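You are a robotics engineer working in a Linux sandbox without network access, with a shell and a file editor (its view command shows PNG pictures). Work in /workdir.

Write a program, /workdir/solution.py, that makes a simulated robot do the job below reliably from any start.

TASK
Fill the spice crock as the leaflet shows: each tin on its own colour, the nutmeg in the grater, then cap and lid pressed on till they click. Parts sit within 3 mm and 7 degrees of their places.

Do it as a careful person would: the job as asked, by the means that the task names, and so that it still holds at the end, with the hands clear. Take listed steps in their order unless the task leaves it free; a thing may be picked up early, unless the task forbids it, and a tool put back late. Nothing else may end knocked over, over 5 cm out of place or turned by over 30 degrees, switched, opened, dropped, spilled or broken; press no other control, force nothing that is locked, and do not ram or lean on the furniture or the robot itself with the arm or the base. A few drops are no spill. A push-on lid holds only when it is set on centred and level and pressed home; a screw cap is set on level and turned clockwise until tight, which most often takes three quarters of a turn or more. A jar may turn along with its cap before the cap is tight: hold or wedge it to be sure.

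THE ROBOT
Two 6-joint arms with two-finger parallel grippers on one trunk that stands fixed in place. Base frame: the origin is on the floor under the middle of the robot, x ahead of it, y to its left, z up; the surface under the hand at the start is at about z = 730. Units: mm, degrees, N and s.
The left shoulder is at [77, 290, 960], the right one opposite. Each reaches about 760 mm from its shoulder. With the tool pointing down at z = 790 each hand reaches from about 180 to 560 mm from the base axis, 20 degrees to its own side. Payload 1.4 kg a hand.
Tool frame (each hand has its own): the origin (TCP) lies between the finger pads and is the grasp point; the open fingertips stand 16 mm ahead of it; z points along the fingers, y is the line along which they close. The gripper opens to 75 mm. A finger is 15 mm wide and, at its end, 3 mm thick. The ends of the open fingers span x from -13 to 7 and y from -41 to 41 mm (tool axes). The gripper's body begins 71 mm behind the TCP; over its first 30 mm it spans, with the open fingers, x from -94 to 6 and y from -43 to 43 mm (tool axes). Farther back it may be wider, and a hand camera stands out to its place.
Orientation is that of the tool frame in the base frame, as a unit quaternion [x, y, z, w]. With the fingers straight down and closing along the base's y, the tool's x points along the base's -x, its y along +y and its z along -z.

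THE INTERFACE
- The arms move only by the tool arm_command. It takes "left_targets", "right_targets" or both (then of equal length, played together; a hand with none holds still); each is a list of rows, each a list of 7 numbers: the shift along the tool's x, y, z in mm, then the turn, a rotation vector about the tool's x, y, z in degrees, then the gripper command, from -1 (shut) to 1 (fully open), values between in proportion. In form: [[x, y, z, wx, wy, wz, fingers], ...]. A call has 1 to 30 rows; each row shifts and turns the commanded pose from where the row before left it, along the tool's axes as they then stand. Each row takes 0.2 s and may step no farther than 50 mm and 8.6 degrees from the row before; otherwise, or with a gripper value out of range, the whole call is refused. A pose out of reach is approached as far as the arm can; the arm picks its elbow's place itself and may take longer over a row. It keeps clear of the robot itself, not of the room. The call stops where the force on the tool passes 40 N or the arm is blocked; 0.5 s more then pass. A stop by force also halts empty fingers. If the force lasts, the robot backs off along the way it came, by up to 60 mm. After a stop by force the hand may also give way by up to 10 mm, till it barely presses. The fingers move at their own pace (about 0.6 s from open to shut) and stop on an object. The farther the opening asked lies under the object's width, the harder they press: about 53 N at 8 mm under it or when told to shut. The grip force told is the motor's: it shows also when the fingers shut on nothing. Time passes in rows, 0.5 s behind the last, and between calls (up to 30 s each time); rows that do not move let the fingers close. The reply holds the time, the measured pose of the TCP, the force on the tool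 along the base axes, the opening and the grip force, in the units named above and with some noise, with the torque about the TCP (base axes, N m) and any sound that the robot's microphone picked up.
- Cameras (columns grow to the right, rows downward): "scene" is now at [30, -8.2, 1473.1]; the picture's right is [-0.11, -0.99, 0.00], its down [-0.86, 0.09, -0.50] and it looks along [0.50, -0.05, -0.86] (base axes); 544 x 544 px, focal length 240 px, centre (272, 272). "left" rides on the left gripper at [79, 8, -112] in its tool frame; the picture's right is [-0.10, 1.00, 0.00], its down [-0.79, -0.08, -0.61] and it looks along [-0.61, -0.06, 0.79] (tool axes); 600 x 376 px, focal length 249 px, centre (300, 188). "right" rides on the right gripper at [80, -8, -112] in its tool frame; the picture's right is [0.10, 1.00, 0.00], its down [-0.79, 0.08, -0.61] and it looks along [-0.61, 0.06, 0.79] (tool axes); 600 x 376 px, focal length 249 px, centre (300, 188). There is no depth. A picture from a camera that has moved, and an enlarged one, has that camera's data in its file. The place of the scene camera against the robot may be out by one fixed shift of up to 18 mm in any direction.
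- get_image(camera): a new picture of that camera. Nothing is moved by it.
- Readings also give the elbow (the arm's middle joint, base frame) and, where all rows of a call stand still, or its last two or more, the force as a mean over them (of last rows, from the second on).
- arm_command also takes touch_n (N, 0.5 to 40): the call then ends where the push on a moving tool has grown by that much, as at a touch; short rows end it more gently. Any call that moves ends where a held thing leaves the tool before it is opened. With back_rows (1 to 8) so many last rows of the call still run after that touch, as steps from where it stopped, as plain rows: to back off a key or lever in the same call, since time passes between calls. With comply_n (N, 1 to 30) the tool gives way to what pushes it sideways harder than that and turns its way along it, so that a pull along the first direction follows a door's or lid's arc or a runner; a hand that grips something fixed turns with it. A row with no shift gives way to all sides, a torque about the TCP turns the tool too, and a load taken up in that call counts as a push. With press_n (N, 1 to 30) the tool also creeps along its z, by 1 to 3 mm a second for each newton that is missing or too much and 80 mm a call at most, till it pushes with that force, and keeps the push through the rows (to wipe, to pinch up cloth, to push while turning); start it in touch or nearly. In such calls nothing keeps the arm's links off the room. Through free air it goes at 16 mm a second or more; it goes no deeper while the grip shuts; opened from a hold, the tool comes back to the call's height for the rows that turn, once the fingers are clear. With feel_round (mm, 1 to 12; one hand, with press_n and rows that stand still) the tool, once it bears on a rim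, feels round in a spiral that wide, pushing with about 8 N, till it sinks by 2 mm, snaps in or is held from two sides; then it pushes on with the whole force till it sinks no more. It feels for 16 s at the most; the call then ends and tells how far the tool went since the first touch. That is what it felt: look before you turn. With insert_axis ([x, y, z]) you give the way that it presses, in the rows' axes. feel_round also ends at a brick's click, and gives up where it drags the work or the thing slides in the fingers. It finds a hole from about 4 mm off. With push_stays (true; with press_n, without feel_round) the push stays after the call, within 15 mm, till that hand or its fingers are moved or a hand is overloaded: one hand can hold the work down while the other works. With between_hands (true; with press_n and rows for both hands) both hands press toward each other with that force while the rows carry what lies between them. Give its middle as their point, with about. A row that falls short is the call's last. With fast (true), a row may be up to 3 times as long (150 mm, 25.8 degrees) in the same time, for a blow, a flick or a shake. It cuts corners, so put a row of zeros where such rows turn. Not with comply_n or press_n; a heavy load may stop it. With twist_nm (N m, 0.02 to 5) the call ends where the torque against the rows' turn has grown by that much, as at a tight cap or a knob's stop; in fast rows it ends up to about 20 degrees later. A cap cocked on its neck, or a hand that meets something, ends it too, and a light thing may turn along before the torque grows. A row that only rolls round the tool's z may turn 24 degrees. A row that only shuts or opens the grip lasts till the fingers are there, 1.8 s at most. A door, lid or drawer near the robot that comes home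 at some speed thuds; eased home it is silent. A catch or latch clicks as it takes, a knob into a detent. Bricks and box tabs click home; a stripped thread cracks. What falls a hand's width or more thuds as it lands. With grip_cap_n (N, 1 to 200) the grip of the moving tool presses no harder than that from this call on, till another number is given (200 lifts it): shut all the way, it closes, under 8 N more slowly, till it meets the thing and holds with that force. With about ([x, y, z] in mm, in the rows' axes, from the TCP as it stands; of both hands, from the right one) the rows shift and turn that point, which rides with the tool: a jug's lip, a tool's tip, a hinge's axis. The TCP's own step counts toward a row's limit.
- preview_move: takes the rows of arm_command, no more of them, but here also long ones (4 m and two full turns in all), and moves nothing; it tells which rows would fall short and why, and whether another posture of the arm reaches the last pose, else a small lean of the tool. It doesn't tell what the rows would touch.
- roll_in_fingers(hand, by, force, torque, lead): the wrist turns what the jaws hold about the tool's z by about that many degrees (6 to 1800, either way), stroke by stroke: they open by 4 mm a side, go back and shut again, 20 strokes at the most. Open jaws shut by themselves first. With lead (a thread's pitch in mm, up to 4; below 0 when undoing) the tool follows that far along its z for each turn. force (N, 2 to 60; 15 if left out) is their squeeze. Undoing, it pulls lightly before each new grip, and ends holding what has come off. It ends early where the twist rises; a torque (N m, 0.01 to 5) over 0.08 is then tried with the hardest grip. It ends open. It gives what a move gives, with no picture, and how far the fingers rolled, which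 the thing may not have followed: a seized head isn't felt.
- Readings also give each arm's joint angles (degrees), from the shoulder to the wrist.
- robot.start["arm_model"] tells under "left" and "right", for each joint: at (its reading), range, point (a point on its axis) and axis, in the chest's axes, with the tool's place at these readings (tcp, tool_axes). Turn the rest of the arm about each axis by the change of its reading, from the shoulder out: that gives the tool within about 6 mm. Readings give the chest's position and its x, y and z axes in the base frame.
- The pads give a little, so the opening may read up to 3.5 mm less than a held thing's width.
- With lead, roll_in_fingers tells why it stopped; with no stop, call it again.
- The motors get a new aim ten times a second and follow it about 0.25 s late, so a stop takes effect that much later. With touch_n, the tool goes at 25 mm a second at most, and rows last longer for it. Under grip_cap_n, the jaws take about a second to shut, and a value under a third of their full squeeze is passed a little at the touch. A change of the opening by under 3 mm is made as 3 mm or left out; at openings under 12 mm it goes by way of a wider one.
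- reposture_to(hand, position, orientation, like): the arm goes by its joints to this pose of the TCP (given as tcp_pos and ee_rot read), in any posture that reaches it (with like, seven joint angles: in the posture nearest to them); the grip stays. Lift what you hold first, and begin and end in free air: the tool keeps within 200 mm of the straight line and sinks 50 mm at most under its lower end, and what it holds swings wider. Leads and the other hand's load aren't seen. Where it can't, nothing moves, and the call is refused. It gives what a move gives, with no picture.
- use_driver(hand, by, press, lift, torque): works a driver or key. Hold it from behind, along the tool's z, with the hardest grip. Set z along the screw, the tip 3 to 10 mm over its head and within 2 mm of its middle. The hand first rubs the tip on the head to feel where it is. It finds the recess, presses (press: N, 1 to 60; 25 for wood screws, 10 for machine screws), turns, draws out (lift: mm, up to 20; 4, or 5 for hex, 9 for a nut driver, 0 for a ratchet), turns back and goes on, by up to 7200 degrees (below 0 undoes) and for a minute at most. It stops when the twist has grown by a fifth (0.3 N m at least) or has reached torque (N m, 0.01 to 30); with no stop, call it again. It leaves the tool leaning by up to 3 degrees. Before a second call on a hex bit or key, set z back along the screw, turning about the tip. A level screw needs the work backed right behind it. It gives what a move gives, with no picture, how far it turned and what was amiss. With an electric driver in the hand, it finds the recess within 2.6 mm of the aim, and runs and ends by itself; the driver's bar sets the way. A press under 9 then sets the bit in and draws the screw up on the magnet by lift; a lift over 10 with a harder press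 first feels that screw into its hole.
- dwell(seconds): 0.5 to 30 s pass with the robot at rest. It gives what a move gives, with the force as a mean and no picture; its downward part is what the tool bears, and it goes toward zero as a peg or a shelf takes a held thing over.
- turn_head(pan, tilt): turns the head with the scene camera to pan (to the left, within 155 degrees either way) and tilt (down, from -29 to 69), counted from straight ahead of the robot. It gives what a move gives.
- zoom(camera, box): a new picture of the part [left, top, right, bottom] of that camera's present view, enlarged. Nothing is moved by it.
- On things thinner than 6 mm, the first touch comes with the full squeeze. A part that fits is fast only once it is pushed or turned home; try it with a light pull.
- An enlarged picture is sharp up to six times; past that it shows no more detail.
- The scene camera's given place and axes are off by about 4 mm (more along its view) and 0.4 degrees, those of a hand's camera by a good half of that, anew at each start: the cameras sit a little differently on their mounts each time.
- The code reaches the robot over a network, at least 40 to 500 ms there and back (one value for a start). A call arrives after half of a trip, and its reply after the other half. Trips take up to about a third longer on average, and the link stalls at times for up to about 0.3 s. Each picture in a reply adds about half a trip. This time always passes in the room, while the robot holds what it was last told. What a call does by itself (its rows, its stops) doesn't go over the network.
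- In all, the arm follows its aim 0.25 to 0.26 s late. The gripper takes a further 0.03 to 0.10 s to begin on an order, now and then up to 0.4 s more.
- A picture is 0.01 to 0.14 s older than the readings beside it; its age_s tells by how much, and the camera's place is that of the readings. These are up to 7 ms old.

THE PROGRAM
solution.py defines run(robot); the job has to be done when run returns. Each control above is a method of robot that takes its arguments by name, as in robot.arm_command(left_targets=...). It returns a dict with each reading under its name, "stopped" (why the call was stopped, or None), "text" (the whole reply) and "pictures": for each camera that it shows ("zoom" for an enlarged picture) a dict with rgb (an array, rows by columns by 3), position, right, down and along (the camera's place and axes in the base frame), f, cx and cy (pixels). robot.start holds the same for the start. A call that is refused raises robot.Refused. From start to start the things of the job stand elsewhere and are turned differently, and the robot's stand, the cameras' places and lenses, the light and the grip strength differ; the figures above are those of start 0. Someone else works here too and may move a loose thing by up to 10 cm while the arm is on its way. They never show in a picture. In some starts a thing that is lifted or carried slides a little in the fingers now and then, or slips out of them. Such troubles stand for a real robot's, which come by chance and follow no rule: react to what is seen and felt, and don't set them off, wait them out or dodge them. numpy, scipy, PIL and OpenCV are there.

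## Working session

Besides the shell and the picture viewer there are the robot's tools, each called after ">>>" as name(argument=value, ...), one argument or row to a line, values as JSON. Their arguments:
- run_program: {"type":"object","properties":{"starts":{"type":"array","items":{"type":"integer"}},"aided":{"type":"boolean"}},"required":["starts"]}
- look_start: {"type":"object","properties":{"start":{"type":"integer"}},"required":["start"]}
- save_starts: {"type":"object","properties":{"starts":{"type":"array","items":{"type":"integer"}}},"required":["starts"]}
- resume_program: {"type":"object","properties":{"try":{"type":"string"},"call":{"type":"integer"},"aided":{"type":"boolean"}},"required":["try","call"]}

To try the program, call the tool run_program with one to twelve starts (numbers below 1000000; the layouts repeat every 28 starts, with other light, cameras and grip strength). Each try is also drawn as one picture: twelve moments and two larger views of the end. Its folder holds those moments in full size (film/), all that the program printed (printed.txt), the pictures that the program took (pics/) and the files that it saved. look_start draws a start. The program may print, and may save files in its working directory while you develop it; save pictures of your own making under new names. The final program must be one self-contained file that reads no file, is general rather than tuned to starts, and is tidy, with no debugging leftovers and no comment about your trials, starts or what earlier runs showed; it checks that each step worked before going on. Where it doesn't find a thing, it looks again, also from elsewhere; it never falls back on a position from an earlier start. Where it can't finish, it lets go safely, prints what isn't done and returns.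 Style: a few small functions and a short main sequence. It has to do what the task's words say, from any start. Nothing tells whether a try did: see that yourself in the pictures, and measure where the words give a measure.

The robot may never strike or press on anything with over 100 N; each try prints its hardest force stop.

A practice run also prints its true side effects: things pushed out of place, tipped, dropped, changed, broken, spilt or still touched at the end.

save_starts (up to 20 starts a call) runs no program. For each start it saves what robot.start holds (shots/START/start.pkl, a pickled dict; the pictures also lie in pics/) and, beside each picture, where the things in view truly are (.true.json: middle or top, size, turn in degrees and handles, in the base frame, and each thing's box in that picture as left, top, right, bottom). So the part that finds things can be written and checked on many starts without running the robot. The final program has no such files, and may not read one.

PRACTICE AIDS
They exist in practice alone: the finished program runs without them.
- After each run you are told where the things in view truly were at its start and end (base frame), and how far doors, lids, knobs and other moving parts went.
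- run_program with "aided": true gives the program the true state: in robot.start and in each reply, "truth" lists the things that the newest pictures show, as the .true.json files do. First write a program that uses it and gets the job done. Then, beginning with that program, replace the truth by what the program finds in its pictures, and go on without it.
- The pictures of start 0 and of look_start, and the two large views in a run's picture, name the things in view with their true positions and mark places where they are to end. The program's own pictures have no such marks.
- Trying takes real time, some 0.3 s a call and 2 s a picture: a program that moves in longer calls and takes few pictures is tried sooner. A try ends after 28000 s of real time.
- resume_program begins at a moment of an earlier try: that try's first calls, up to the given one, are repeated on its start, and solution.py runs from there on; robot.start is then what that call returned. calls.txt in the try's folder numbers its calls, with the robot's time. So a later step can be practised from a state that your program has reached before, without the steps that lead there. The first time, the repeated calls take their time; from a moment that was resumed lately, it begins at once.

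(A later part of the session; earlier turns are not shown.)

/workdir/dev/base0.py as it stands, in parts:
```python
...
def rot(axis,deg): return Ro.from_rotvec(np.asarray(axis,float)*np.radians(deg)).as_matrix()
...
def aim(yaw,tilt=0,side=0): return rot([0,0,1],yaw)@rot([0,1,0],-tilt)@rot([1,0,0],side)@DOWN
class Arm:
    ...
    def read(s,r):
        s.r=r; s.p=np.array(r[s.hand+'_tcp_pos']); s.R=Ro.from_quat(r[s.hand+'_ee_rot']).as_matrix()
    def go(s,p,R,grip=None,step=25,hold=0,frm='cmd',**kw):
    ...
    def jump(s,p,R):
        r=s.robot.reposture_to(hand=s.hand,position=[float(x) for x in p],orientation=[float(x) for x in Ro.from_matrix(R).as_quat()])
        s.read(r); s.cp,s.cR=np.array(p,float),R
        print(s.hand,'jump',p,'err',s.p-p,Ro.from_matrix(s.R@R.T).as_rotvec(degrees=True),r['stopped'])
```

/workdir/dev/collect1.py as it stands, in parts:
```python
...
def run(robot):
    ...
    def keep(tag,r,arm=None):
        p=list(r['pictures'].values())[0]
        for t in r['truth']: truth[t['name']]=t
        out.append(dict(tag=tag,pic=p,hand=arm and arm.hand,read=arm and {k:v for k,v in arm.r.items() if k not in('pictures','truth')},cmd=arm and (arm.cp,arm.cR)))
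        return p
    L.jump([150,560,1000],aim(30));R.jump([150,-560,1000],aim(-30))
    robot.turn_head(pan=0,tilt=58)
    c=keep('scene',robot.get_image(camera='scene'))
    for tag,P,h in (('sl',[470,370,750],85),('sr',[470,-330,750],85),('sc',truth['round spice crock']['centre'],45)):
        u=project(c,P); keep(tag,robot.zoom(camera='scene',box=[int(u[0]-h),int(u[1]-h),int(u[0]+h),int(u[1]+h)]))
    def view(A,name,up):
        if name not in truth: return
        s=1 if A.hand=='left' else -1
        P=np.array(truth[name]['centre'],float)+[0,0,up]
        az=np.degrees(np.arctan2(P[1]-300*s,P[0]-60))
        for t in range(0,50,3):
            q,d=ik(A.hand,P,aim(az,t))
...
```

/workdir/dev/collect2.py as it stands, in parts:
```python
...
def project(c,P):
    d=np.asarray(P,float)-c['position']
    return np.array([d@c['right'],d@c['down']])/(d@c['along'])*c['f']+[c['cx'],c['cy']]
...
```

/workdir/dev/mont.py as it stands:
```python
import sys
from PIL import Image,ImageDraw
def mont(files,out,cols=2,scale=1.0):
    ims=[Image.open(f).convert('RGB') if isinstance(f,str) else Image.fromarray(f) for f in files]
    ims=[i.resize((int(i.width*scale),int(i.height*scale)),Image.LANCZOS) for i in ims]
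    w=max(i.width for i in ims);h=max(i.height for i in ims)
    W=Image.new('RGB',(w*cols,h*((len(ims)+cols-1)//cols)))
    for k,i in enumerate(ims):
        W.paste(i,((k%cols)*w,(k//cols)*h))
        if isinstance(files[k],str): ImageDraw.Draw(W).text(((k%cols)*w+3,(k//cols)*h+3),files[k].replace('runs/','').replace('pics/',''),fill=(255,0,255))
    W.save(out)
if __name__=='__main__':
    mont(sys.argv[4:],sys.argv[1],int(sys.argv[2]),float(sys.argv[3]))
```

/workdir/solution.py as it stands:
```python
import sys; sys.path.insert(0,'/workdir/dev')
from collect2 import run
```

View /workdir/pics/m.png

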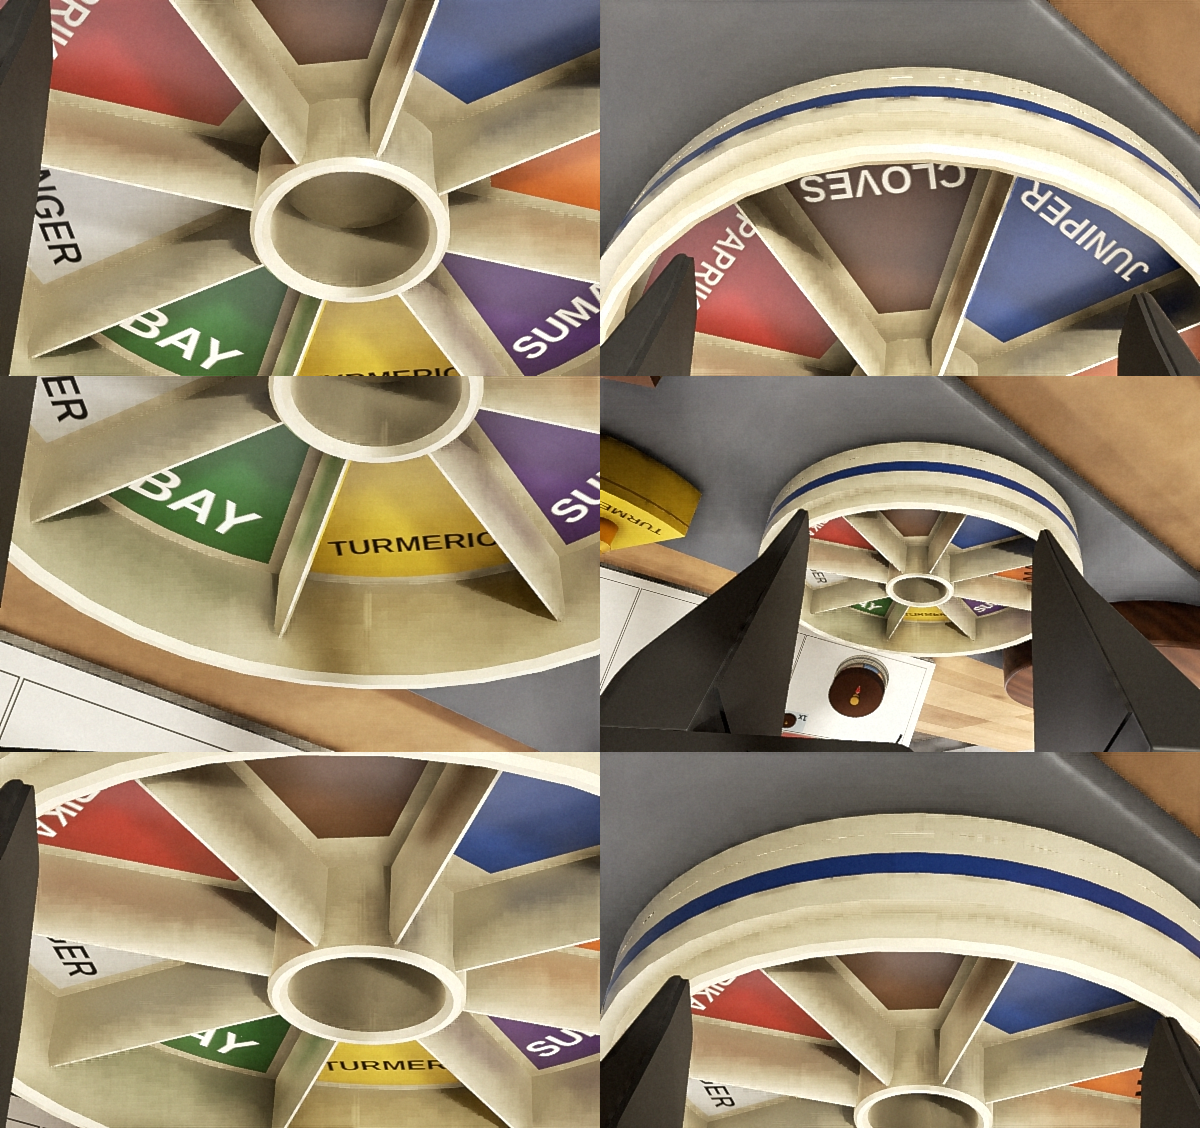

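View /workdir/pics/m2.png

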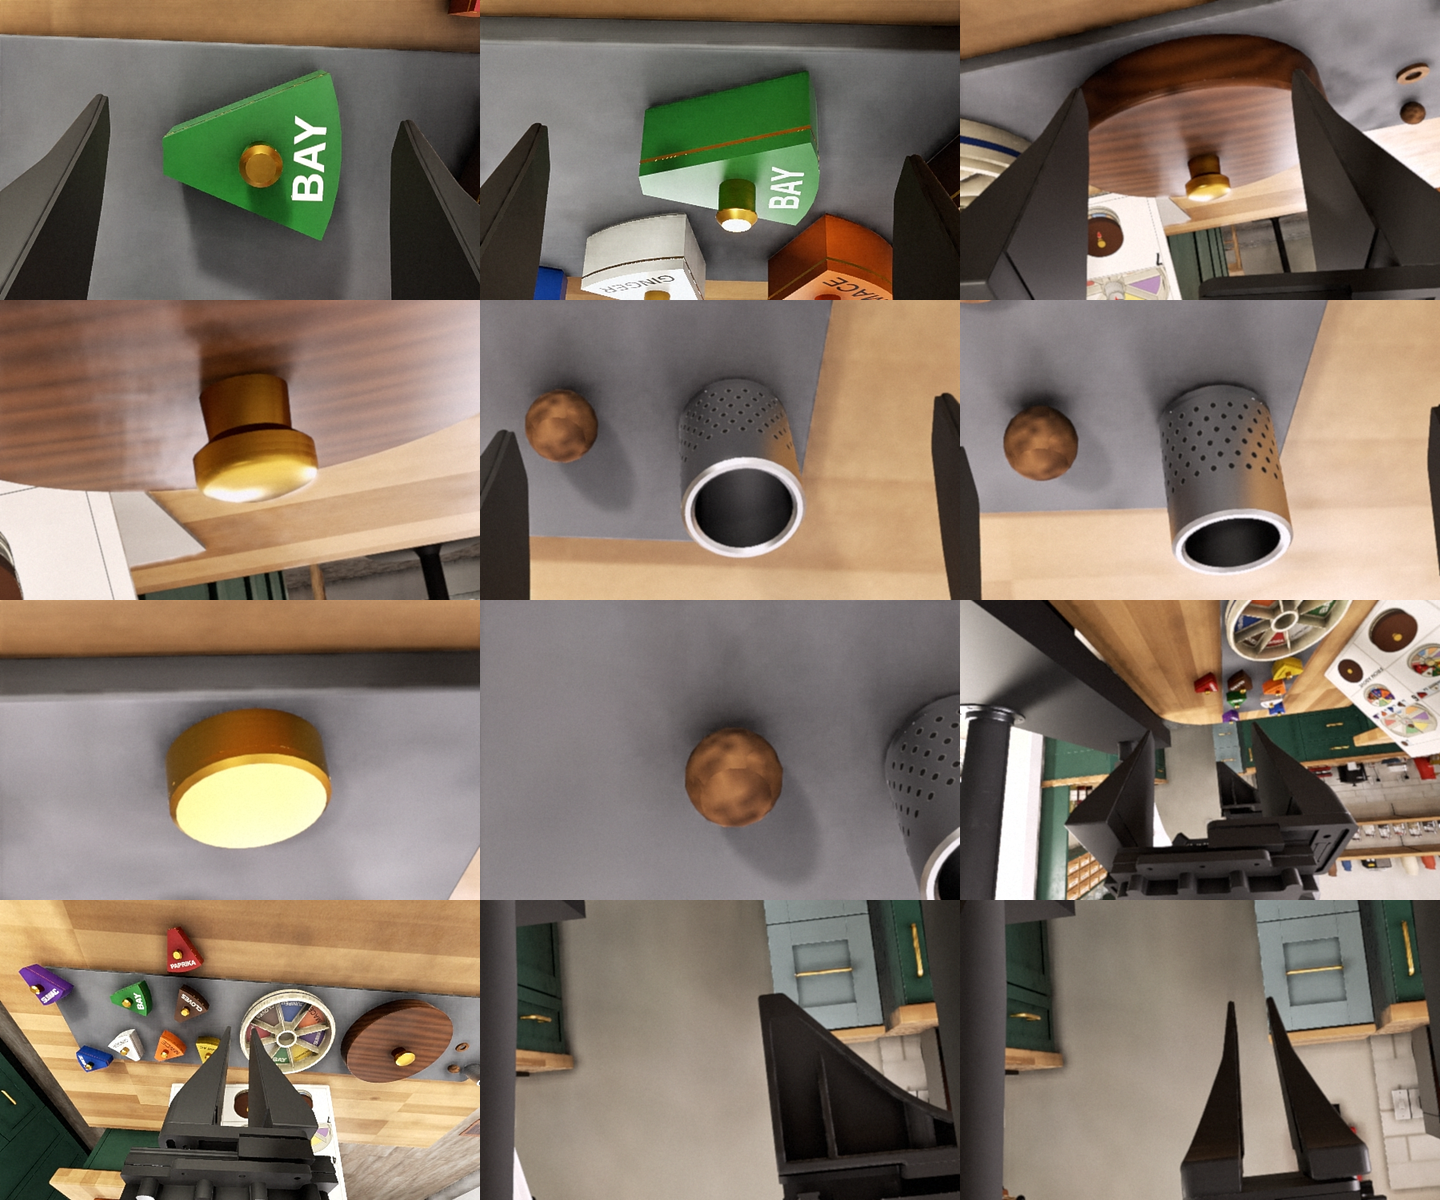

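```bash
cd /workdir; cat > dev/vis0.py <<'E'
import numpy as np, cv2
from scipy.spatial.transform import Rotation as Ro
np.set_printoptions(precision=2,suppress=True,linewidth=160)
def unit(v):
    v=np.asarray(v,float); return v/np.maximum(np.linalg.norm(v,axis=-1,keepdims=True),1e-9)
def pose(p=(0,0,0),turn=(0,0,0)):
    T=np.eye(4);T[:3,:3]=Ro.from_rotvec(turn,degrees=True).as_matrix();T[:3,3]=p;return T
def apply(T,P): return np.asarray(P,float)@T[:3,:3].T+T[:3,3]
def lathe(profile,n=48):
    a=np.arange(n)*2*np.pi/n
    return np.array([np.c_[r*np.cos(a),r*np.sin(a),np.full(n,z)] for r,z in profile])
def prism(outline,z0,z1):
    o=np.array(outline,float);m=np.tile(o.mean(0),(len(o),1))
    return np.array([np.c_[x,np.full(len(o),z)] for x,z in ((m,z0),(o,z0),(o,z1),(m,z1))])
class Shape:
    def __init__(s,*lofts,spacing=3.0,like=None):
        tris,edges=[],[]
        for V in lofts:
            a,b,c,d=V[:-1],np.roll(V,-1,1)[:-1],np.roll(V,-1,1)[1:],V[1:]
            N=unit(np.cross(c-a,d-b))
            tris+=[np.stack(t,-2).reshape(-1,3,3) for t in ((a,b,c),(a,c,d))]
            edges+=[np.stack(e,-2).reshape(-1,4,3) for e in ((a,d,N,np.roll(N,1,1)),(a[1:],b[1:],N[1:],N[:-1]))]
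        s.tris=np.concatenate(tris);a,b,n1,n2=np.concatenate(edges).transpose(1,0,2)
        L=np.linalg.norm(b-a,axis=1)
        s.count=np.ceil(L/spacing-0.02).astype(int) if like is None else like.count
        i=np.repeat(np.arange(len(L)),s.count)
        t=(np.arange(len(i))-(np.cumsum(s.count)-s.count)[i]+.5)/s.count[i]
        s.points=a[i]+(b-a)[i]*t[:,None];s.along=unit(b-a)[i];s.n1,s.n2=n1[i],n2[i]
        s.weight=L[i]/s.count[i]/spacing;s.sharp=(s.n1*s.n2).sum(1)<.9
    def facing(s,eye):
        f1,f2=((eye-s.points)*s.n1).sum(1)>0,((eye-s.points)*s.n2).sum(1)>0
        return np.flatnonzero((f1!=f2)|(f1&s.sharp))
class View:
    def __init__(s,pic):
        s.rgb=pic['rgb'];s.f=pic['f'];s.c=np.array([pic['cx'],pic['cy']])-.5
        s.eye=np.array(pic['position'],float)
        s.axes=Ro.from_matrix(np.array([pic['right'],pic['down'],pic['along']])).as_matrix()
        im=cv2.GaussianBlur(np.log(s.rgb.astype(np.float32)+30),(0,0),0.8)
        s.gx,s.gy=cv2.Sobel(im,-1,1,0)/8,cv2.Sobel(im,-1,0,1)/8
    def project(s,P):
        q=(np.asarray(P)-s.eye)@s.axes.T
        z=np.maximum(q[...,2],1.)
        return q[...,:2]/z[...,None]*s.f+s.c,z
    def ray(s,u): return unit(np.r_[(np.asarray(u)-s.c)/s.f,1]@s.axes)
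    def hidden(s,P,tris,slack=0.7):
        a,e1,e2=tris[:,0],tris[:,1]-tris[:,0],tris[:,2]-tris[:,0]
        n,o=np.cross(e1,e2),s.eye-a
        k=(n*o).sum(1)>1e-6
        n,o,e1,e2=n[k],o[k],e1[k],e2[k]
        D=P-s.eye;L=np.linalg.norm(D,axis=1,keepdims=True);D=D/L
        det=-D@n.T;u=D@np.cross(e2,o).T;v=D@np.cross(o,e1).T
        return ((u>=0)&(v>=0)&(u+v<=det)&((n*o).sum(1)<det*(L-slack))).any(1)
    def peaks(s,u,n,span):
        t=np.arange(-span-1,span+2.)
        g=(u[:,None]+t[:,None]*n[:,None]).astype(np.float32)
        gx,gy=(cv2.remap(m,g,None,cv2.INTER_LINEAR) for m in (s.gx,s.gy))
        nx,ny=n[:,0,None,None],n[:,1,None,None]
        e=np.linalg.norm(gx*nx+gy*ny,axis=2);x=np.linalg.norm(gx*ny-gy*nx,axis=2)
        l,m,r=e[:,:-2],e[:,1:-1],e[:,2:]
        st=np.maximum(m-1.5*x[:,1:-1],0)*((m>l)&(m>=r))
        return t[1:-1]+np.clip((r-l)/np.maximum(2*(2*m-l-r),1e-9),-.5,.5),st/(st+.03)
def outline(view,shape,T,others=()):
    i=shape.facing(apply(np.linalg.inv(T),view.eye))
    P=apply(T,shape.points[i]);u,_=view.project(P)
    k=((u>2)&(u<np.array(view.rgb.shape[1::-1])-3)).all(1);i,P=i[k],P[k]
    return i[~view.hidden(P,np.concatenate([apply(T,shape.tris),*others]))]
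def geom(view,shape,T,i):
    P=apply(T,shape.points[i]);u,z=view.project(P)
    d=unit(view.project(P+shape.along[i]@T[:3,:3].T*.1)[0]-u);n=np.c_[-d[:,1],d[:,0]]
    G=np.c_[n*view.f,-((u-view.c)*n).sum(1)]@view.axes/z[:,None]
    return u,n,np.c_[G,np.radians(np.cross(P-T[:3,3],G))]
def nudge(T,x):
    N=pose(T[:3,3]+x[:3],x[3:]);N[:3,:3]=N[:3,:3]@T[:3,:3];return N
def match(at,st,d,sig):
    w=st*np.exp(-.5*((at-d[:,None])/sig)**2);tot=w.sum(1)
    return (w*at).sum(1)/np.maximum(tot,1e-9),tot/(tot+.15),w.max(1)
def fit(view,shape,T,spans=(12,6,3),doubt=(20,20,20,10,10,10),others=()):
    total=np.zeros(6);prior=np.diag(1/np.array(doubt,float)**2)
    for span in spans:
        i=outline(view,shape,T,others)
        u,n,J=geom(view,shape,T,i);at,st=view.peaks(u,n,span+2);x=np.zeros(6)
        for sig in np.geomspace(span/2,max(span/5,.8),5):
            goal,w,best=match(at,st,J@x,sig);w=w*shape.weight[i]/(sig*sig*4)
            x=np.linalg.solve(J.T@(J*w[:,None])+prior,J.T@(w*goal)-prior@total)
        T=nudge(T,x);total+=x
    return T,np.average(best,weights=shape.weight[i])
def draw(view,items,scale=2,others=()):
    im=cv2.resize(view.rgb,None,fx=scale,fy=scale,interpolation=cv2.INTER_CUBIC)
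    for shape,T in items:
        i=outline(view,shape,T,others);u,_=view.project(apply(T,shape.points[i]))
        for p in (u+.5)*scale-.5: cv2.circle(im,(int(p[0]*16),int(p[1]*16)),16,(255,0,255),-1,cv2.LINE_AA,4)
    return im
def calibrate(make,par,free,views,poses,spans=(8,5,4,3,3,3),others=None):
    par=dict(par);poses=list(poses)
    for span in spans:
        S=make(par);alt=[make({**par,k:par[k]+.01},S) for k in free];m=len(free)
        blocks=[]
        for j,(v,T) in enumerate(zip(views,poses)):
            i=outline(v,S,T,others[j] if others else ());u,n,J=geom(v,S,T,i)
            Js=np.stack([((v.project(apply(T,A.points[i]))[0]-u)*n).sum(1)/.01 for A in alt],1)
            full=np.zeros((len(i),m+6*len(views)));full[:,:m]=Js;full[:,m+6*j:m+6*j+6]=J
            blocks.append((full,*v.peaks(u,n,span+2),S.weight[i]))
        J,at,st,wt=(np.concatenate(b) for b in zip(*blocks));x=np.zeros(J.shape[1])
        for sig in np.geomspace(span/2,max(span/5,.8),5):
            goal,w,best=match(at,st,J@x,sig);w=w*wt/(sig*sig*4)
            x=np.linalg.solve(J.T@(J*w[:,None])+np.diag([.3]*m+[.003]*(len(x)-m)),J.T@(w*goal))
        for k,d in zip(free,x): par[k]+=d
        poses=[nudge(T,x[m+6*j:m+6*j+6]) for j,T in enumerate(poses)]
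    print('score',np.average(best,weights=wt),{k:round(float(v),2) for k,v in par.items()})
    return par,poses
def slide(view,shape,T,R,step=2,others=()):
    i=outline(view,shape,T,others);u,n,J=geom(view,shape,T,i)
    if not hasattr(view,'maps'):
        maps=[]
        for a in np.arange(8)*np.pi/8:
            e=np.linalg.norm(view.gx*np.cos(a)+view.gy*np.sin(a),axis=2);x=np.linalg.norm(view.gx*np.sin(a)-view.gy*np.cos(a),axis=2)
            e=np.maximum(e-1.5*x,0);maps.append(cv2.GaussianBlur((e/(e+.03)).astype(np.float32),(0,0),1.5))
        view.maps=np.pad(maps,((0,0),(200,200),(200,200)))
    b=np.round(np.arctan2(n[:,1],n[:,0])*8/np.pi).astype(int)%8
    acc=sum(w*view.maps[k,y-R:y+R+1:step,x-R:x+R+1:step] for k,(x,y),w in zip(b,np.round(u).astype(int)+200,shape.weight[i]))
    y,x=np.unravel_index(acc.argmax(),acc.shape)
    u0,z=view.project(T[:3,3]);T=T.copy();T[:3,3]=view.eye+view.ray(u0+np.array([x,y])*step-R)*np.linalg.norm(T[:3,3]-view.eye)
    return T,acc.max()/shape.weight[i].sum()
E
cat > dev/cal_tin.py <<'E'
import sys,pickle,time; sys.path.insert(0,'/workdir/dev')
from vis0 import *
from mont import mont
def tin(p,like=None):
    a=np.linspace(-1,1,9)*np.arcsin(p['w1']/p['r1'])
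    o=[(p['x0'],-p['w0']),*zip(p['r1']*np.cos(a),p['r1']*np.sin(a)),(p['x0'],p['w0'])]
    o=np.array(o)-[p['k'],0]
    kn=lathe([(p['kr'],p['h']),(p['kr'],p['H']-p['kc']),(p['kt'],p['H']),(0,p['H'])],24)
    return Shape(prism(o,0,p['h']),kn,like=like,spacing=2)
D=pickle.load(open('runs/008_start0/data.pkl','rb'))['shots']
par=dict(x0=21.,w0=6.,r1=84.,w1=30.,k=55.,kr=7.,kt=4.5,kc=2.5,h=29.,H=45.)
if __name__=='__main__':
    views=[View(x['pic']) for x in D if x['tag']=='bay'];S=tin(par);poses=[]
    for v in views:
        t=time.time()
        T,s=max((slide(v,S,pose([411,-311,742],[0,0,y]),70) for y in (85,90,95)),key=lambda x:x[1])
        T,s2=fit(v,S,T);poses.append(T);print(s,s2,T[:3,3],Ro.from_matrix(T[:3,:3]).as_euler('zyx',True),time.time()-t)
    par,poses=calibrate(tin,par,['x0','w0','w1','k','kr','kt','kc','h','H'],views,poses)
    for T in poses:print(T[:3,3],Ro.from_matrix(T[:3,:3]).as_euler('zyx',True))
    mont([draw(v,[(tin(par),T)],1.5)[50:520,200:750] for v,T in zip(views,poses)],'pics/m.png',3,.8)
E
python3 dev/cal_tin.py
```

```text
0.4214217267441937 0.5734946031081616 [ 408.63 -303.17  745.99] [92.8  -1.45  0.95] 0.146209716796875
0.4469942024610191 0.5695783235798699 [ 420.98 -303.22  746.49] [92.63 -4.25  0.62] 0.12765836715698242
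0.4797226370006625 0.5507698924666152 [ 416.4  -301.84  749.  ] [94.59 -3.44  1.24] 0.12613224983215332
0.4535167736884047 0.5177568513350529 [ 414.97 -304.68  747.46] [92.06 -2.11  0.46] 0.1186530590057373
0.488334301328625 0.5626370917364607 [ 418.26 -302.29  753.92] [93.85 -3.41 -0.61] 0.1293778419494629
score 0.725675401358387 {'x0': 21.25, 'w0': 6.48, 'r1': 84.0, 'w1': 30.15, 'k': 55.47, 'kr': 7.27, 'kt': 5.05, 'kc': 3.07, 'h': 28.25, 'H': 43.35}
[ 408.55 -302.    745.51] [92.93 -0.65  2.23]
[ 420.31 -302.58  747.48] [93.09 -3.02  1.22]
[ 416.07 -301.56  749.83] [94.92 -2.9   1.08]
[ 414.9  -303.98  748.13] [92.08 -1.64  0.79]
[ 416.55 -301.95  755.29] [94.03 -2.73 -0.54]
```

View /workdir/pics/m.png

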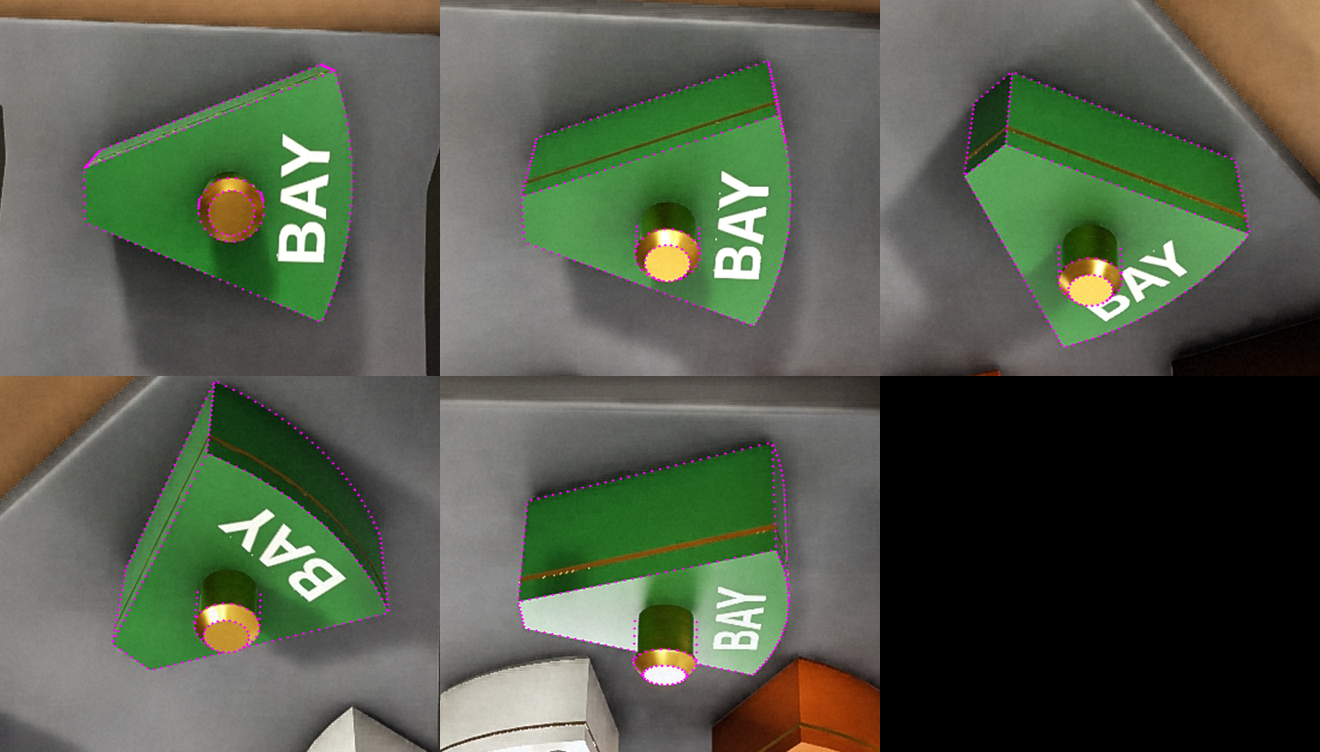

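```bash
cd /workdir; cat > dev/cal_crock.py <<'E'
import sys,pickle,time; sys.path.insert(0,'/workdir/dev')
from vis0 import *
from mont import mont
def crock(p,like=None):
    g=lambda s:[(eval(a,p.copy()),eval(b,p.copy())) for a,b in (x.split(',') for x in s.split())]
    wall=lathe(g('R,0 R,b0 R+.05,b0 R+.05,b1 R,b1 R,s Rs,s Rs,t0 Rt,T Ri,T Ri,F 0,F'),64)
    hub=lathe(g('Ho,F Ho,Hh Hm,Hh Hi,Hc Hi,Hf 0,Hf'),32)
    parts=[wall,hub]
    for k in range(8):
        sec=[(p['dw'],p['F']),(p['dw'],p['d0']),(p['dt'],p['d1']),(-p['dt'],p['d1']),(-p['dw'],p['d0']),(-p['dw'],p['F'])]
        parts.append(apply(pose(turn=[0,0,45*k+22.5]),[[(x,y,z) for y,z in sec] for x in (p['Ho']-.5,p['Ri'])]))
        a=np.linspace(-1,1,7)*np.arcsin(p['w1']/p['r1'])
        o=[(p['x0'],-p['w0']),*zip(p['r1']*np.cos(a),p['r1']*np.sin(a)),(p['x0'],p['w0'])]
        parts.append(apply(pose(turn=[0,0,45*k]),prism(o,p['F'],p['F']+.1)[2:]*1 if 0 else prism(o,p['F'],p['F']+.1)))
    return Shape(*parts,like=like,spacing=3)
D=pickle.load(open('runs/008_start0/data.pkl','rb'))['shots']
par=dict(R=94.,b0=12.,b1=17.,s=26.,Rs=91.,t0=33.,Rt=89.5,T=35.,Ri=86.5,F=4.,Ho=19.5,Hh=24.,Hm=17.5,Hi=16.,Hc=22.,Hf=4.,dw=1.2,d0=17.,dt=.3,d1=21.,x0=25.,w0=6.5,r1=83.,w1=28.)
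def fingers(x):
    r=x['read'];h=x['hand'];T=np.eye(4);T[:3,:3]=Ro.from_quat(r[h+'_ee_rot']).as_matrix();T[:3,3]=r[h+'_tcp_pos'];w=r[h+'_width']/2-2
    out=[]
    for s in (1,-1):
        rings=[[(9,s*w,z),(9,s*(w+t),z),(-b,s*(w+t),z),(-b,s*w,z)][::s] for z,t,b in ((-75,38,90),(-25,13,38),(19,7,10),(19,0,-9))]
        out.append(apply(T,Shape(np.array(rings,float)).tris))
    return out
if __name__=='__main__':
    sh=[x for x in D if x['tag'].startswith('crock')]
    views=[View(x['pic']) for x in sh];S=crock(par);poses=[];oth=[fingers(x) for x in sh]
    for v,x,o in zip(views,sh,oth):
        t=time.time()
        if x['tag']=='crock':
            T,s=max((slide(v,S,pose([473,-10,742+z],[0,0,y]),50,others=o) for y in (-2,2) for z in (0,6)),key=lambda x:x[1])
        T,s2=fit(v,S,T,others=o,spans=(12,8,5,3) if x['tag']=='crock' else (5,3));poses.append(T);print(round(s2,2),T[:3,3],Ro.from_matrix(T[:3,:3]).as_euler('zyx',True),round(time.time()-t,2))
    par,poses=calibrate(crock,par,[k for k in par if k not in('R','T')],views,poses,others=oth,spans=(12,10,8,6,5,4,3,3))
    for T in poses:print(T[:3,3],Ro.from_matrix(T[:3,:3]).as_euler('zyx',True))
    mont([draw(views[i],[(crock(par),poses[i])],1.3,oth[i]) for i in (2,3,4,9)],'pics/m.png',2,1)
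E
python3 dev/cal_crock.py
```

```text
0.39 [468.69   2.67 751.44] [2.93 0.71 2.1 ] 0.61
0.37 [474.81   6.28 754.93] [2.47 0.17 1.41] 0.48
0.28 [477.05   8.18 751.23] [ 2.52 -0.79  2.48] 0.04
0.18 [477.89   8.86 749.37] [ 2.41 -0.9   2.48] 0.04
0.27 [479.79   9.98 747.65] [ 2.26 -1.42  2.48] 0.02
0.4 [469.31   2.97 750.28] [1.24 0.19 2.15] 0.69
0.41 [470.65   5.12 756.26] [ 4.93 -0.79  2.62] 0.5
0.34 [474.37   6.09 761.01] [ 1.87 -0.89  0.9 ] 0.32
0.21 [474.92   6.58 759.76] [ 2.87 -0.35  1.07] 0.02
0.14 [472.93   6.31 759.84] [4.09 0.81 1.34] 0.03
score 0.4644187840798955 {'R': 94.0, 'b0': 9.9, 'b1': 17.22, 's': 28.45, 'Rs': 90.24, 't0': 31.9, 'Rt': 86.58, 'T': 35.0, 'Ri': 86.52, 'F': 2.99, 'Ho': 20.7, 'Hh': 24.3, 'Hm': 20.69, 'Hi': 17.28, 'Hc': 22.58, 'Hf': 3.03, 'dw': 1.74, 'd0': 9.92, 'dt': -0.46, 'd1': 21.96, 'x0': 28.7, 'w0': 10.29, 'r1': 86.3, 'w1': 30.11}
[468.61   2.96 750.54] [2.48 0.88 2.15]
[475.47   6.87 752.58] [ 3.06 -1.39  3.02]
[480.6   11.31 745.7 ] [ 2.52 -1.2   2.76]
[479.78  10.66 745.76] [ 2.4  -1.23  2.77]
[474.31   5.87 752.  ] [ 2.36 -0.57  2.12]
[469.82   3.01 749.25] [0.06 0.06 2.35]
[471.28   7.48 753.56] [ 4.65 -1.4   3.23]
[480.93  11.99 756.35] [ 2.36 -1.16  1.62]
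[482.63  13.99 752.54] [ 2.43 -1.86  1.94]
[474.98   8.08 756.08] [3.24 0.14 0.38]
```

View /workdir/pics/m.png

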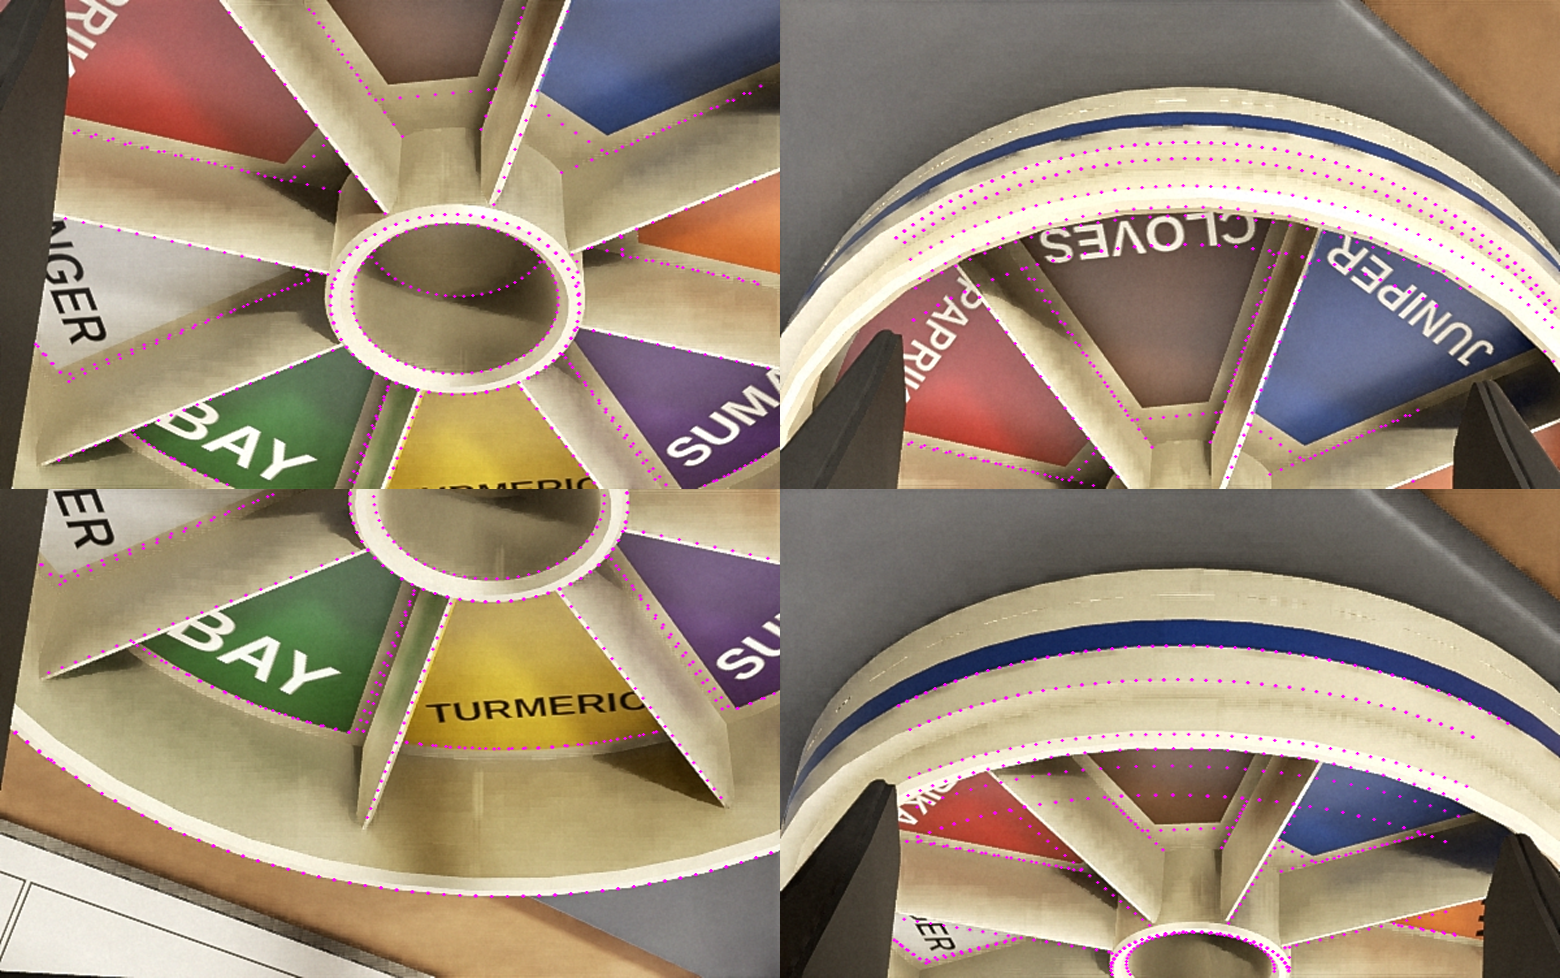

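```bash
cd /workdir; cat > dev/cal_crock2.py <<'E'
import sys,pickle,time; sys.path.insert(0,'/workdir/dev')
from vis0 import *
from cal_crock import fingers,D
from mont import mont
def crock(p,like=None):
    g=lambda s:[(eval(a,p.copy()),eval(b,p.copy())) for a,b in (x.split(',') for x in s.split())]
    wall=lathe(g('0,0 R,0 R,b0 Rb,b0 Rb,b1 R,b1 R,s Rt,T Ri,T Ri,F 0,F'),64)
    hub=lathe(g('Ho,F Ho,Hh Hm,Hh Hi,Hc Hi,F 0,F'),32)
    parts=[wall,hub]
    for k in range(8):
        sec=[(p['dw'],p['F']),(p['dw'],p['d0']),(0,p['d1']),(-p['dw'],p['d0']),(-p['dw'],p['F'])]
        parts.append(apply(pose(turn=[0,0,45*k+22.5]),[[(x,y,z) for y,z in sec] for x in (p['Ho']-.5,p['Ri'])]))
        a=np.linspace(-1,1,7)*np.arcsin(p['w1']/p['r1'])
        o=[(p['x0'],-p['w0']),*zip(p['r1']*np.cos(a),p['r1']*np.sin(a)),(p['x0'],p['w0'])]
        parts.append(apply(pose(turn=[0,0,45*k]),prism(o,p['F'],p['F']+.1)[1:]))
    S=Shape(*parts,like=like,spacing=3)
    low=(np.abs(S.points[:,2]-p['F'])<.01)
    S.weight[low]*=.01
    return S
par=dict(R=93.7,Rb=94.,b0=11.,b1=17.,s=30.,Rt=89.5,T=35.,Ri=86.5,F=4.,Ho=21,Hh=24.,Hm=19.,Hi=17.,Hc=22.,dw=1.2,d0=17.,d1=21.,x0=31.,w0=9,r1=84.,w1=28.)
if __name__=='__main__':
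    sh=[x for x in D if x['tag'] in('crock',)]
    for s in (1,2,5,14): sh+=[x for x in pickle.load(open(f'runs/006_start{s}/data.pkl','rb'))['shots'] if x['tag'] in('sc','round spice crock')]
    cen=[[473,-10]]*5+[[536,-19]]*3+[[473,-10]]*3+[[523,-60]]*3+[[524,52]]*3
    views=[View(x['pic']) for x in sh];S=crock(par);poses=[];oth=[fingers(x) if x['hand'] else [] for x in sh]
    for v,x,o,c in zip(views,sh,oth,cen):
        T,s=max((slide(v,S,pose([*c,742+z],[0,0,y]),50,others=o) for y in (-3,0,3) for z in (-6,0,6)),key=lambda x:x[1])
        T,s2=fit(v,S,T,others=o,spans=(12,8,5,3));poses.append(T)
    par,poses=calibrate(crock,par,[k for k in par if k not in('Rb',)],views,poses,others=oth,spans=(6,6,5,5,4,4,3,3,3,3))
    for T,c,x in zip(poses,cen,sh):print(x['hand'],T[:3,3]-[*c,742],Ro.from_matrix(T[:3,:3]).as_rotvec(True))
    pickle.dump((par,poses,sh),open('dev/crockfit.pkl','wb'))
    rs,zs=np.arange(12,100,.2),np.arange(-2,40,.2);H=np.zeros((len(zs),len(rs)));N=H+1
    for v,T,o in zip(views,poses,oth):
        for a in np.radians(np.arange(0,360,45))[:,None]+np.radians([-14,-8,-3,3,8,14]):
          for a in a:
            e=np.array([np.cos(a),np.sin(a),0]);P=apply(T,rs[None,:,None]*e+zs[:,None,None]*[0,0,1])
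            u,_=v.project(P);d=unit(v.project(P+T[:3,:3]@[-e[1],e[0],0]*.1)[0]-u)
            gx,gy=(cv2.remap(m,u.astype(np.float32),None,cv2.INTER_LINEAR) for m in (v.gx,v.gy))
            g=np.linalg.norm(gx*d[...,1:]-gy*d[...,:1],axis=2);x=np.linalg.norm(gx*d[...,:1]+gy*d[...,1:],axis=2)
            st=np.maximum(g-2*x,0);H+=st/(st+.03)
    import matplotlib; matplotlib.use('Agg'); import matplotlib.pyplot as plt
    f,ax=plt.subplots(1,2,figsize=(13,8))
    for a,(l,h) in zip(ax,((12,36),(76,100))):
        k=(rs>=l)&(rs<=h);a.imshow(H[:,k],origin='lower',extent=(l,h,-2,40));a.set_xticks(range(l,h,2));a.set_yticks(range(0,40,2))
    plt.tight_layout();plt.savefig('pics/m.png',dpi=80)
E
python3 dev/cal_crock2.py
```

```text
score 0.7371584382275479 {'R': 94.02, 'Rb': 94.0, 'b0': 12.07, 'b1': 17.49, 's': 25.36, 'Rt': 89.88, 'T': 32.02, 'Ri': 85.18, 'F': 6.13, 'Ho': 20.7, 'Hh': 25.27, 'Hm': 19.84, 'Hi': 16.32, 'Hc': 24.74, 'dw': 1.57, 'd0': 21.74, 'd1': 25.34, 'x0': 30.0, 'w0': 7.08, 'r1': 82.11, 'w1': 26.8}
right [-4.21 13.11  7.76] [2.43 0.02 2.8 ]
right [ 2.28 16.7  10.95] [ 3.03 -1.56  2.52]
right [-3.48 13.02  7.51] [ 2.27 -0.13  1.15]
right [-1.45 16.49 12.14] [ 3.04 -1.72  4.13]
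right [ 9.37 23.61 11.1 ] [ 2.33 -1.78  1.95]
None [ -8.09 -14.64  10.78] [ 0.   -0.27 -0.56]
right [10.13  3.77  4.74] [-2.32 -2.42  3.97]
left [-5.29  4.15  6.66] [-0.62  0.56 -0.2 ]
None [10.28  8.17  0.43] [0.1  0.34 0.09]
right [-5.51 -3.71  2.31] [ 2.31  3.87 -2.14]
left [7.04 1.44 2.47] [ 0.4   0.72 -4.49]
None [  7.94 -15.71   6.27] [-0.61  0.1   0.37]
right [-8.49 -3.51  1.58] [ 1.42  2.93 -5.33]
left [ 4.29 -2.35  6.46] [ 0.63 -1.66 -1.87]
None [ 8.63 10.6  10.72] [-0.2  -0.17 -0.28]
right [ 7.37 13.01 12.59] [ 3.98 -1.62 -3.24]
left [10.47  2.84 -0.88] [ 1.47 -0.22 -2.93]Traceback (most recent call last):
  File "/workdir/dev/cal_crock2.py", line 41, in <module>
    import matplotlib; matplotlib.use('Agg'); import matplotlib.pyplot as plt
    ^^^^^^^^^^^^^^^^^
ModuleNotFoundError: No module named 'matplotlib'
```

```bash
cd /workdir; python3 - <<'E'
s=open('dev/cal_crock2.py').read()
i=s.index("    import matplotlib")
s=s[:i]+'''    ims=[]
    for l,h in ((12,36),(76,100)):
        k=(rs>=l)&(rs<=h);im=H[::-1,k];im=cv2.resize((255*(im-im.min())/np.ptp(im)).astype(np.uint8),None,fx=4,fy=4);im=cv2.applyColorMap(im,cv2.COLORMAP_VIRIDIS)
        for r in range(l,h,2): cv2.putText(im,str(r),((r-l)*20-6,im.shape[0]-5),0,.4,(255,255,255))
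        for z in range(0,40,2):
            cv2.putText(im,str(z),(0,(40-z)*20+4),0,.4,(255,255,255))
            for r in range(l,h,2): cv2.circle(im,((r-l)*20+2,(40-z)*20+2),1,(0,0,255),-1)
        ims.append(im)
    cv2.imwrite('pics/m.png',np.hstack(ims))
    mont([draw(views[i],[(crock(par),poses[i])],2,oth[i])[100:700,200:1000] for i in (1,4)],'pics/m2.png',2,1)
'''
s=s.replace("par=dict(R=93.7,Rb=94.,b0=11.,b1=17.,s=30.,Rt=89.5,T=35.,Ri=86.5,F=4.,Ho=21,Hh=24.,Hm=19.,Hi=17.,Hc=22.,dw=1.2,d0=17.,d1=21.,x0=31.,w0=9,r1=84.,w1=28.)","par=dict(R=93.9,Rb=94.,b0=12.,b1=17.5,s=25.,Rt=89.8,T=32.,Ri=85.2,F=6.,Ho=20.7,Hh=25.3,Hm=19.8,Hi=16.3,Hc=24.7,dw=1.5,d0=21.7,d1=25.3,x0=30.,w0=7.1,r1=82.1,w1=26.8)")
s=s.replace("    for T,c,x in zip(poses,cen,sh):print","    for T,c,x in zip(poses,cen,[]):print")
open('dev/cal_crock2.py','w').write(s)
E
python3 dev/cal_crock2.py
```

```text
score 0.7555355294965523 {'R': 94.01, 'Rb': 94.0, 'b0': 12.05, 'b1': 17.6, 's': 25.44, 'Rt': 89.9, 'T': 32.04, 'Ri': 85.17, 'F': 6.14, 'Ho': 20.68, 'Hh': 25.34, 'Hm': 19.8, 'Hi': 16.3, 'Hc': 24.81, 'dw': 1.56, 'd0': 21.79, 'd1': 25.4, 'x0': 29.99, 'w0': 7.09, 'r1': 82.11, 'w1': 26.82}
```

View /workdir/pics/m.png

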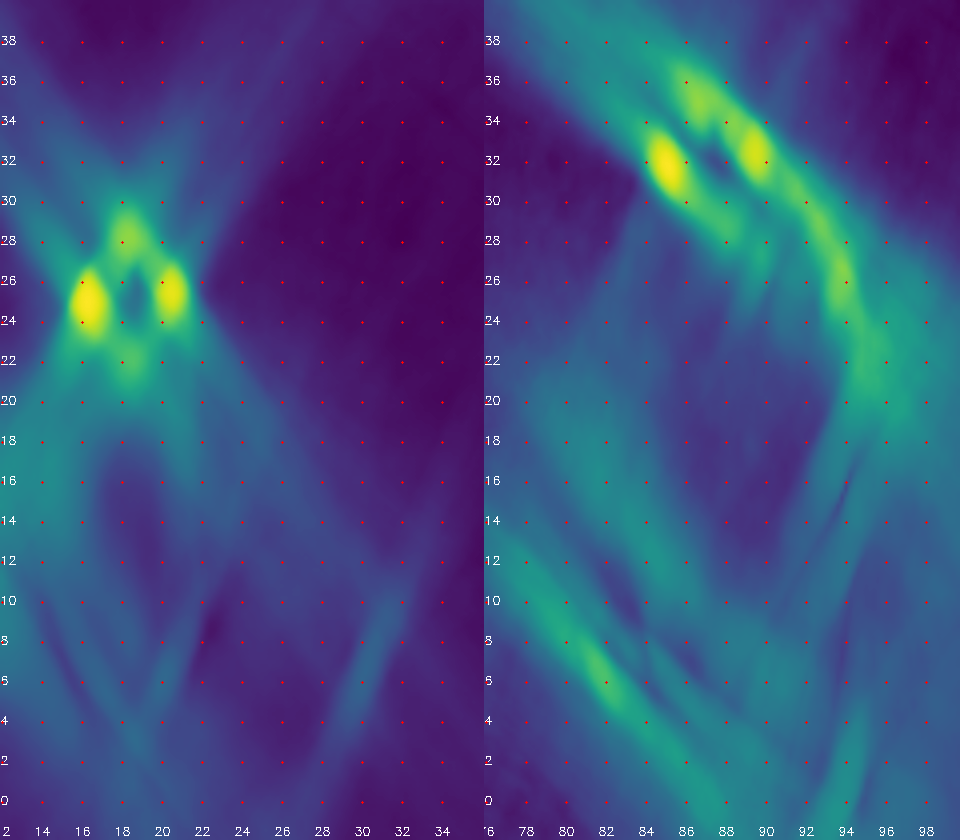

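View /workdir/pics/m2.png

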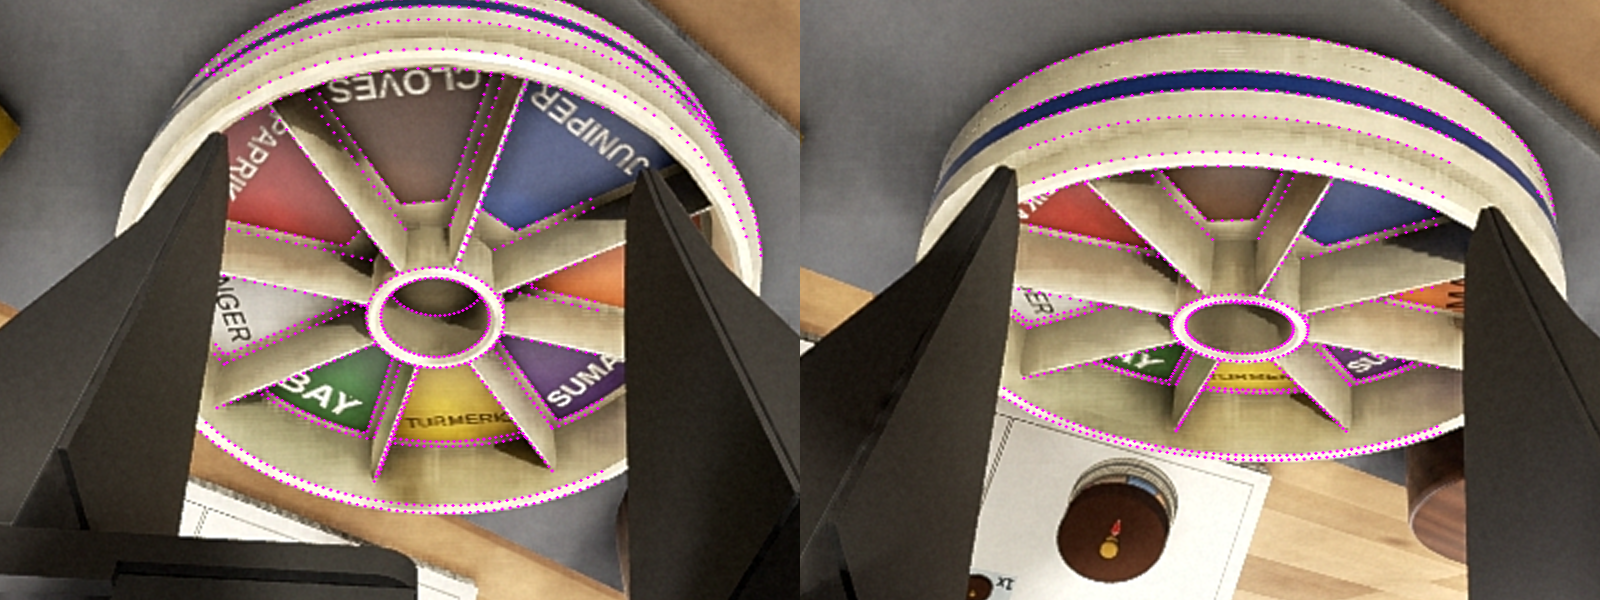

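```bash
cd /workdir
cat > dev/collect3.py <<'E'
import sys; sys.path.insert(0,'/workdir/dev')
from base0 import *
import base0,builtins
from kin import ik
def run(robot):
    log=open('log.txt','w');base0.print=lambda *a:builtins.print(*a,file=log,flush=True)
    out=[];truth={t['name']:t for t in robot.start['truth']}
    L,R=Arm(robot,'left'),Arm(robot,'right')
    L.jump([150,560,1000],aim(30))
    C=np.array(truth['round spice crock']['centre'])
    P=C+[0,0,70];Rr=aim(35,22)
    R.jump(P+[0,0,40],Rr)
    def step(tag,d,w=(0,0,0),pic=False,hold=0):
        R.go(R.cp+d,Ro.from_rotvec(w,degrees=True).as_matrix()@R.cR,hold=hold)
        out.append(dict(tag=tag,hand='right',read={k:v for k,v in R.r.items() if k not in('pictures','truth')},cmd=(R.cp,R.cR),pic=robot.zoom(camera='right',box=[120,20,480,246])['pictures']['zoom'] if pic else None))
    step('down',[0,0,-40],pic=True)
    step('stay',[0,0,0]);step('stay',[0,0,0],hold=5,pic=True)
    er,et,ez=rot([0,0,1],35).T
    for tag,e in (('rad',er),('lat',et),('up',ez)):
        for s,n in ((1,6),(-1,9),(1,3)):
            for k in range(n): step(tag,e*2*s,pic=(k==n-1))
    for tag,e in (('yaw',ez),('pitch',et),('roll',er)):
        for s,n in ((1,4),(-1,6),(1,2)):
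            for k in range(n): step(tag,[0,0,0],e*s*1.0,pic=(k==n-1))
    pickle.dump(dict(shots=out,truth=truth),open('data.pkl','wb'))
E
echo "import sys; sys.path.insert(0,'/workdir/dev')
from collect3 import run" > solution.py
```

```text
(no output)
```

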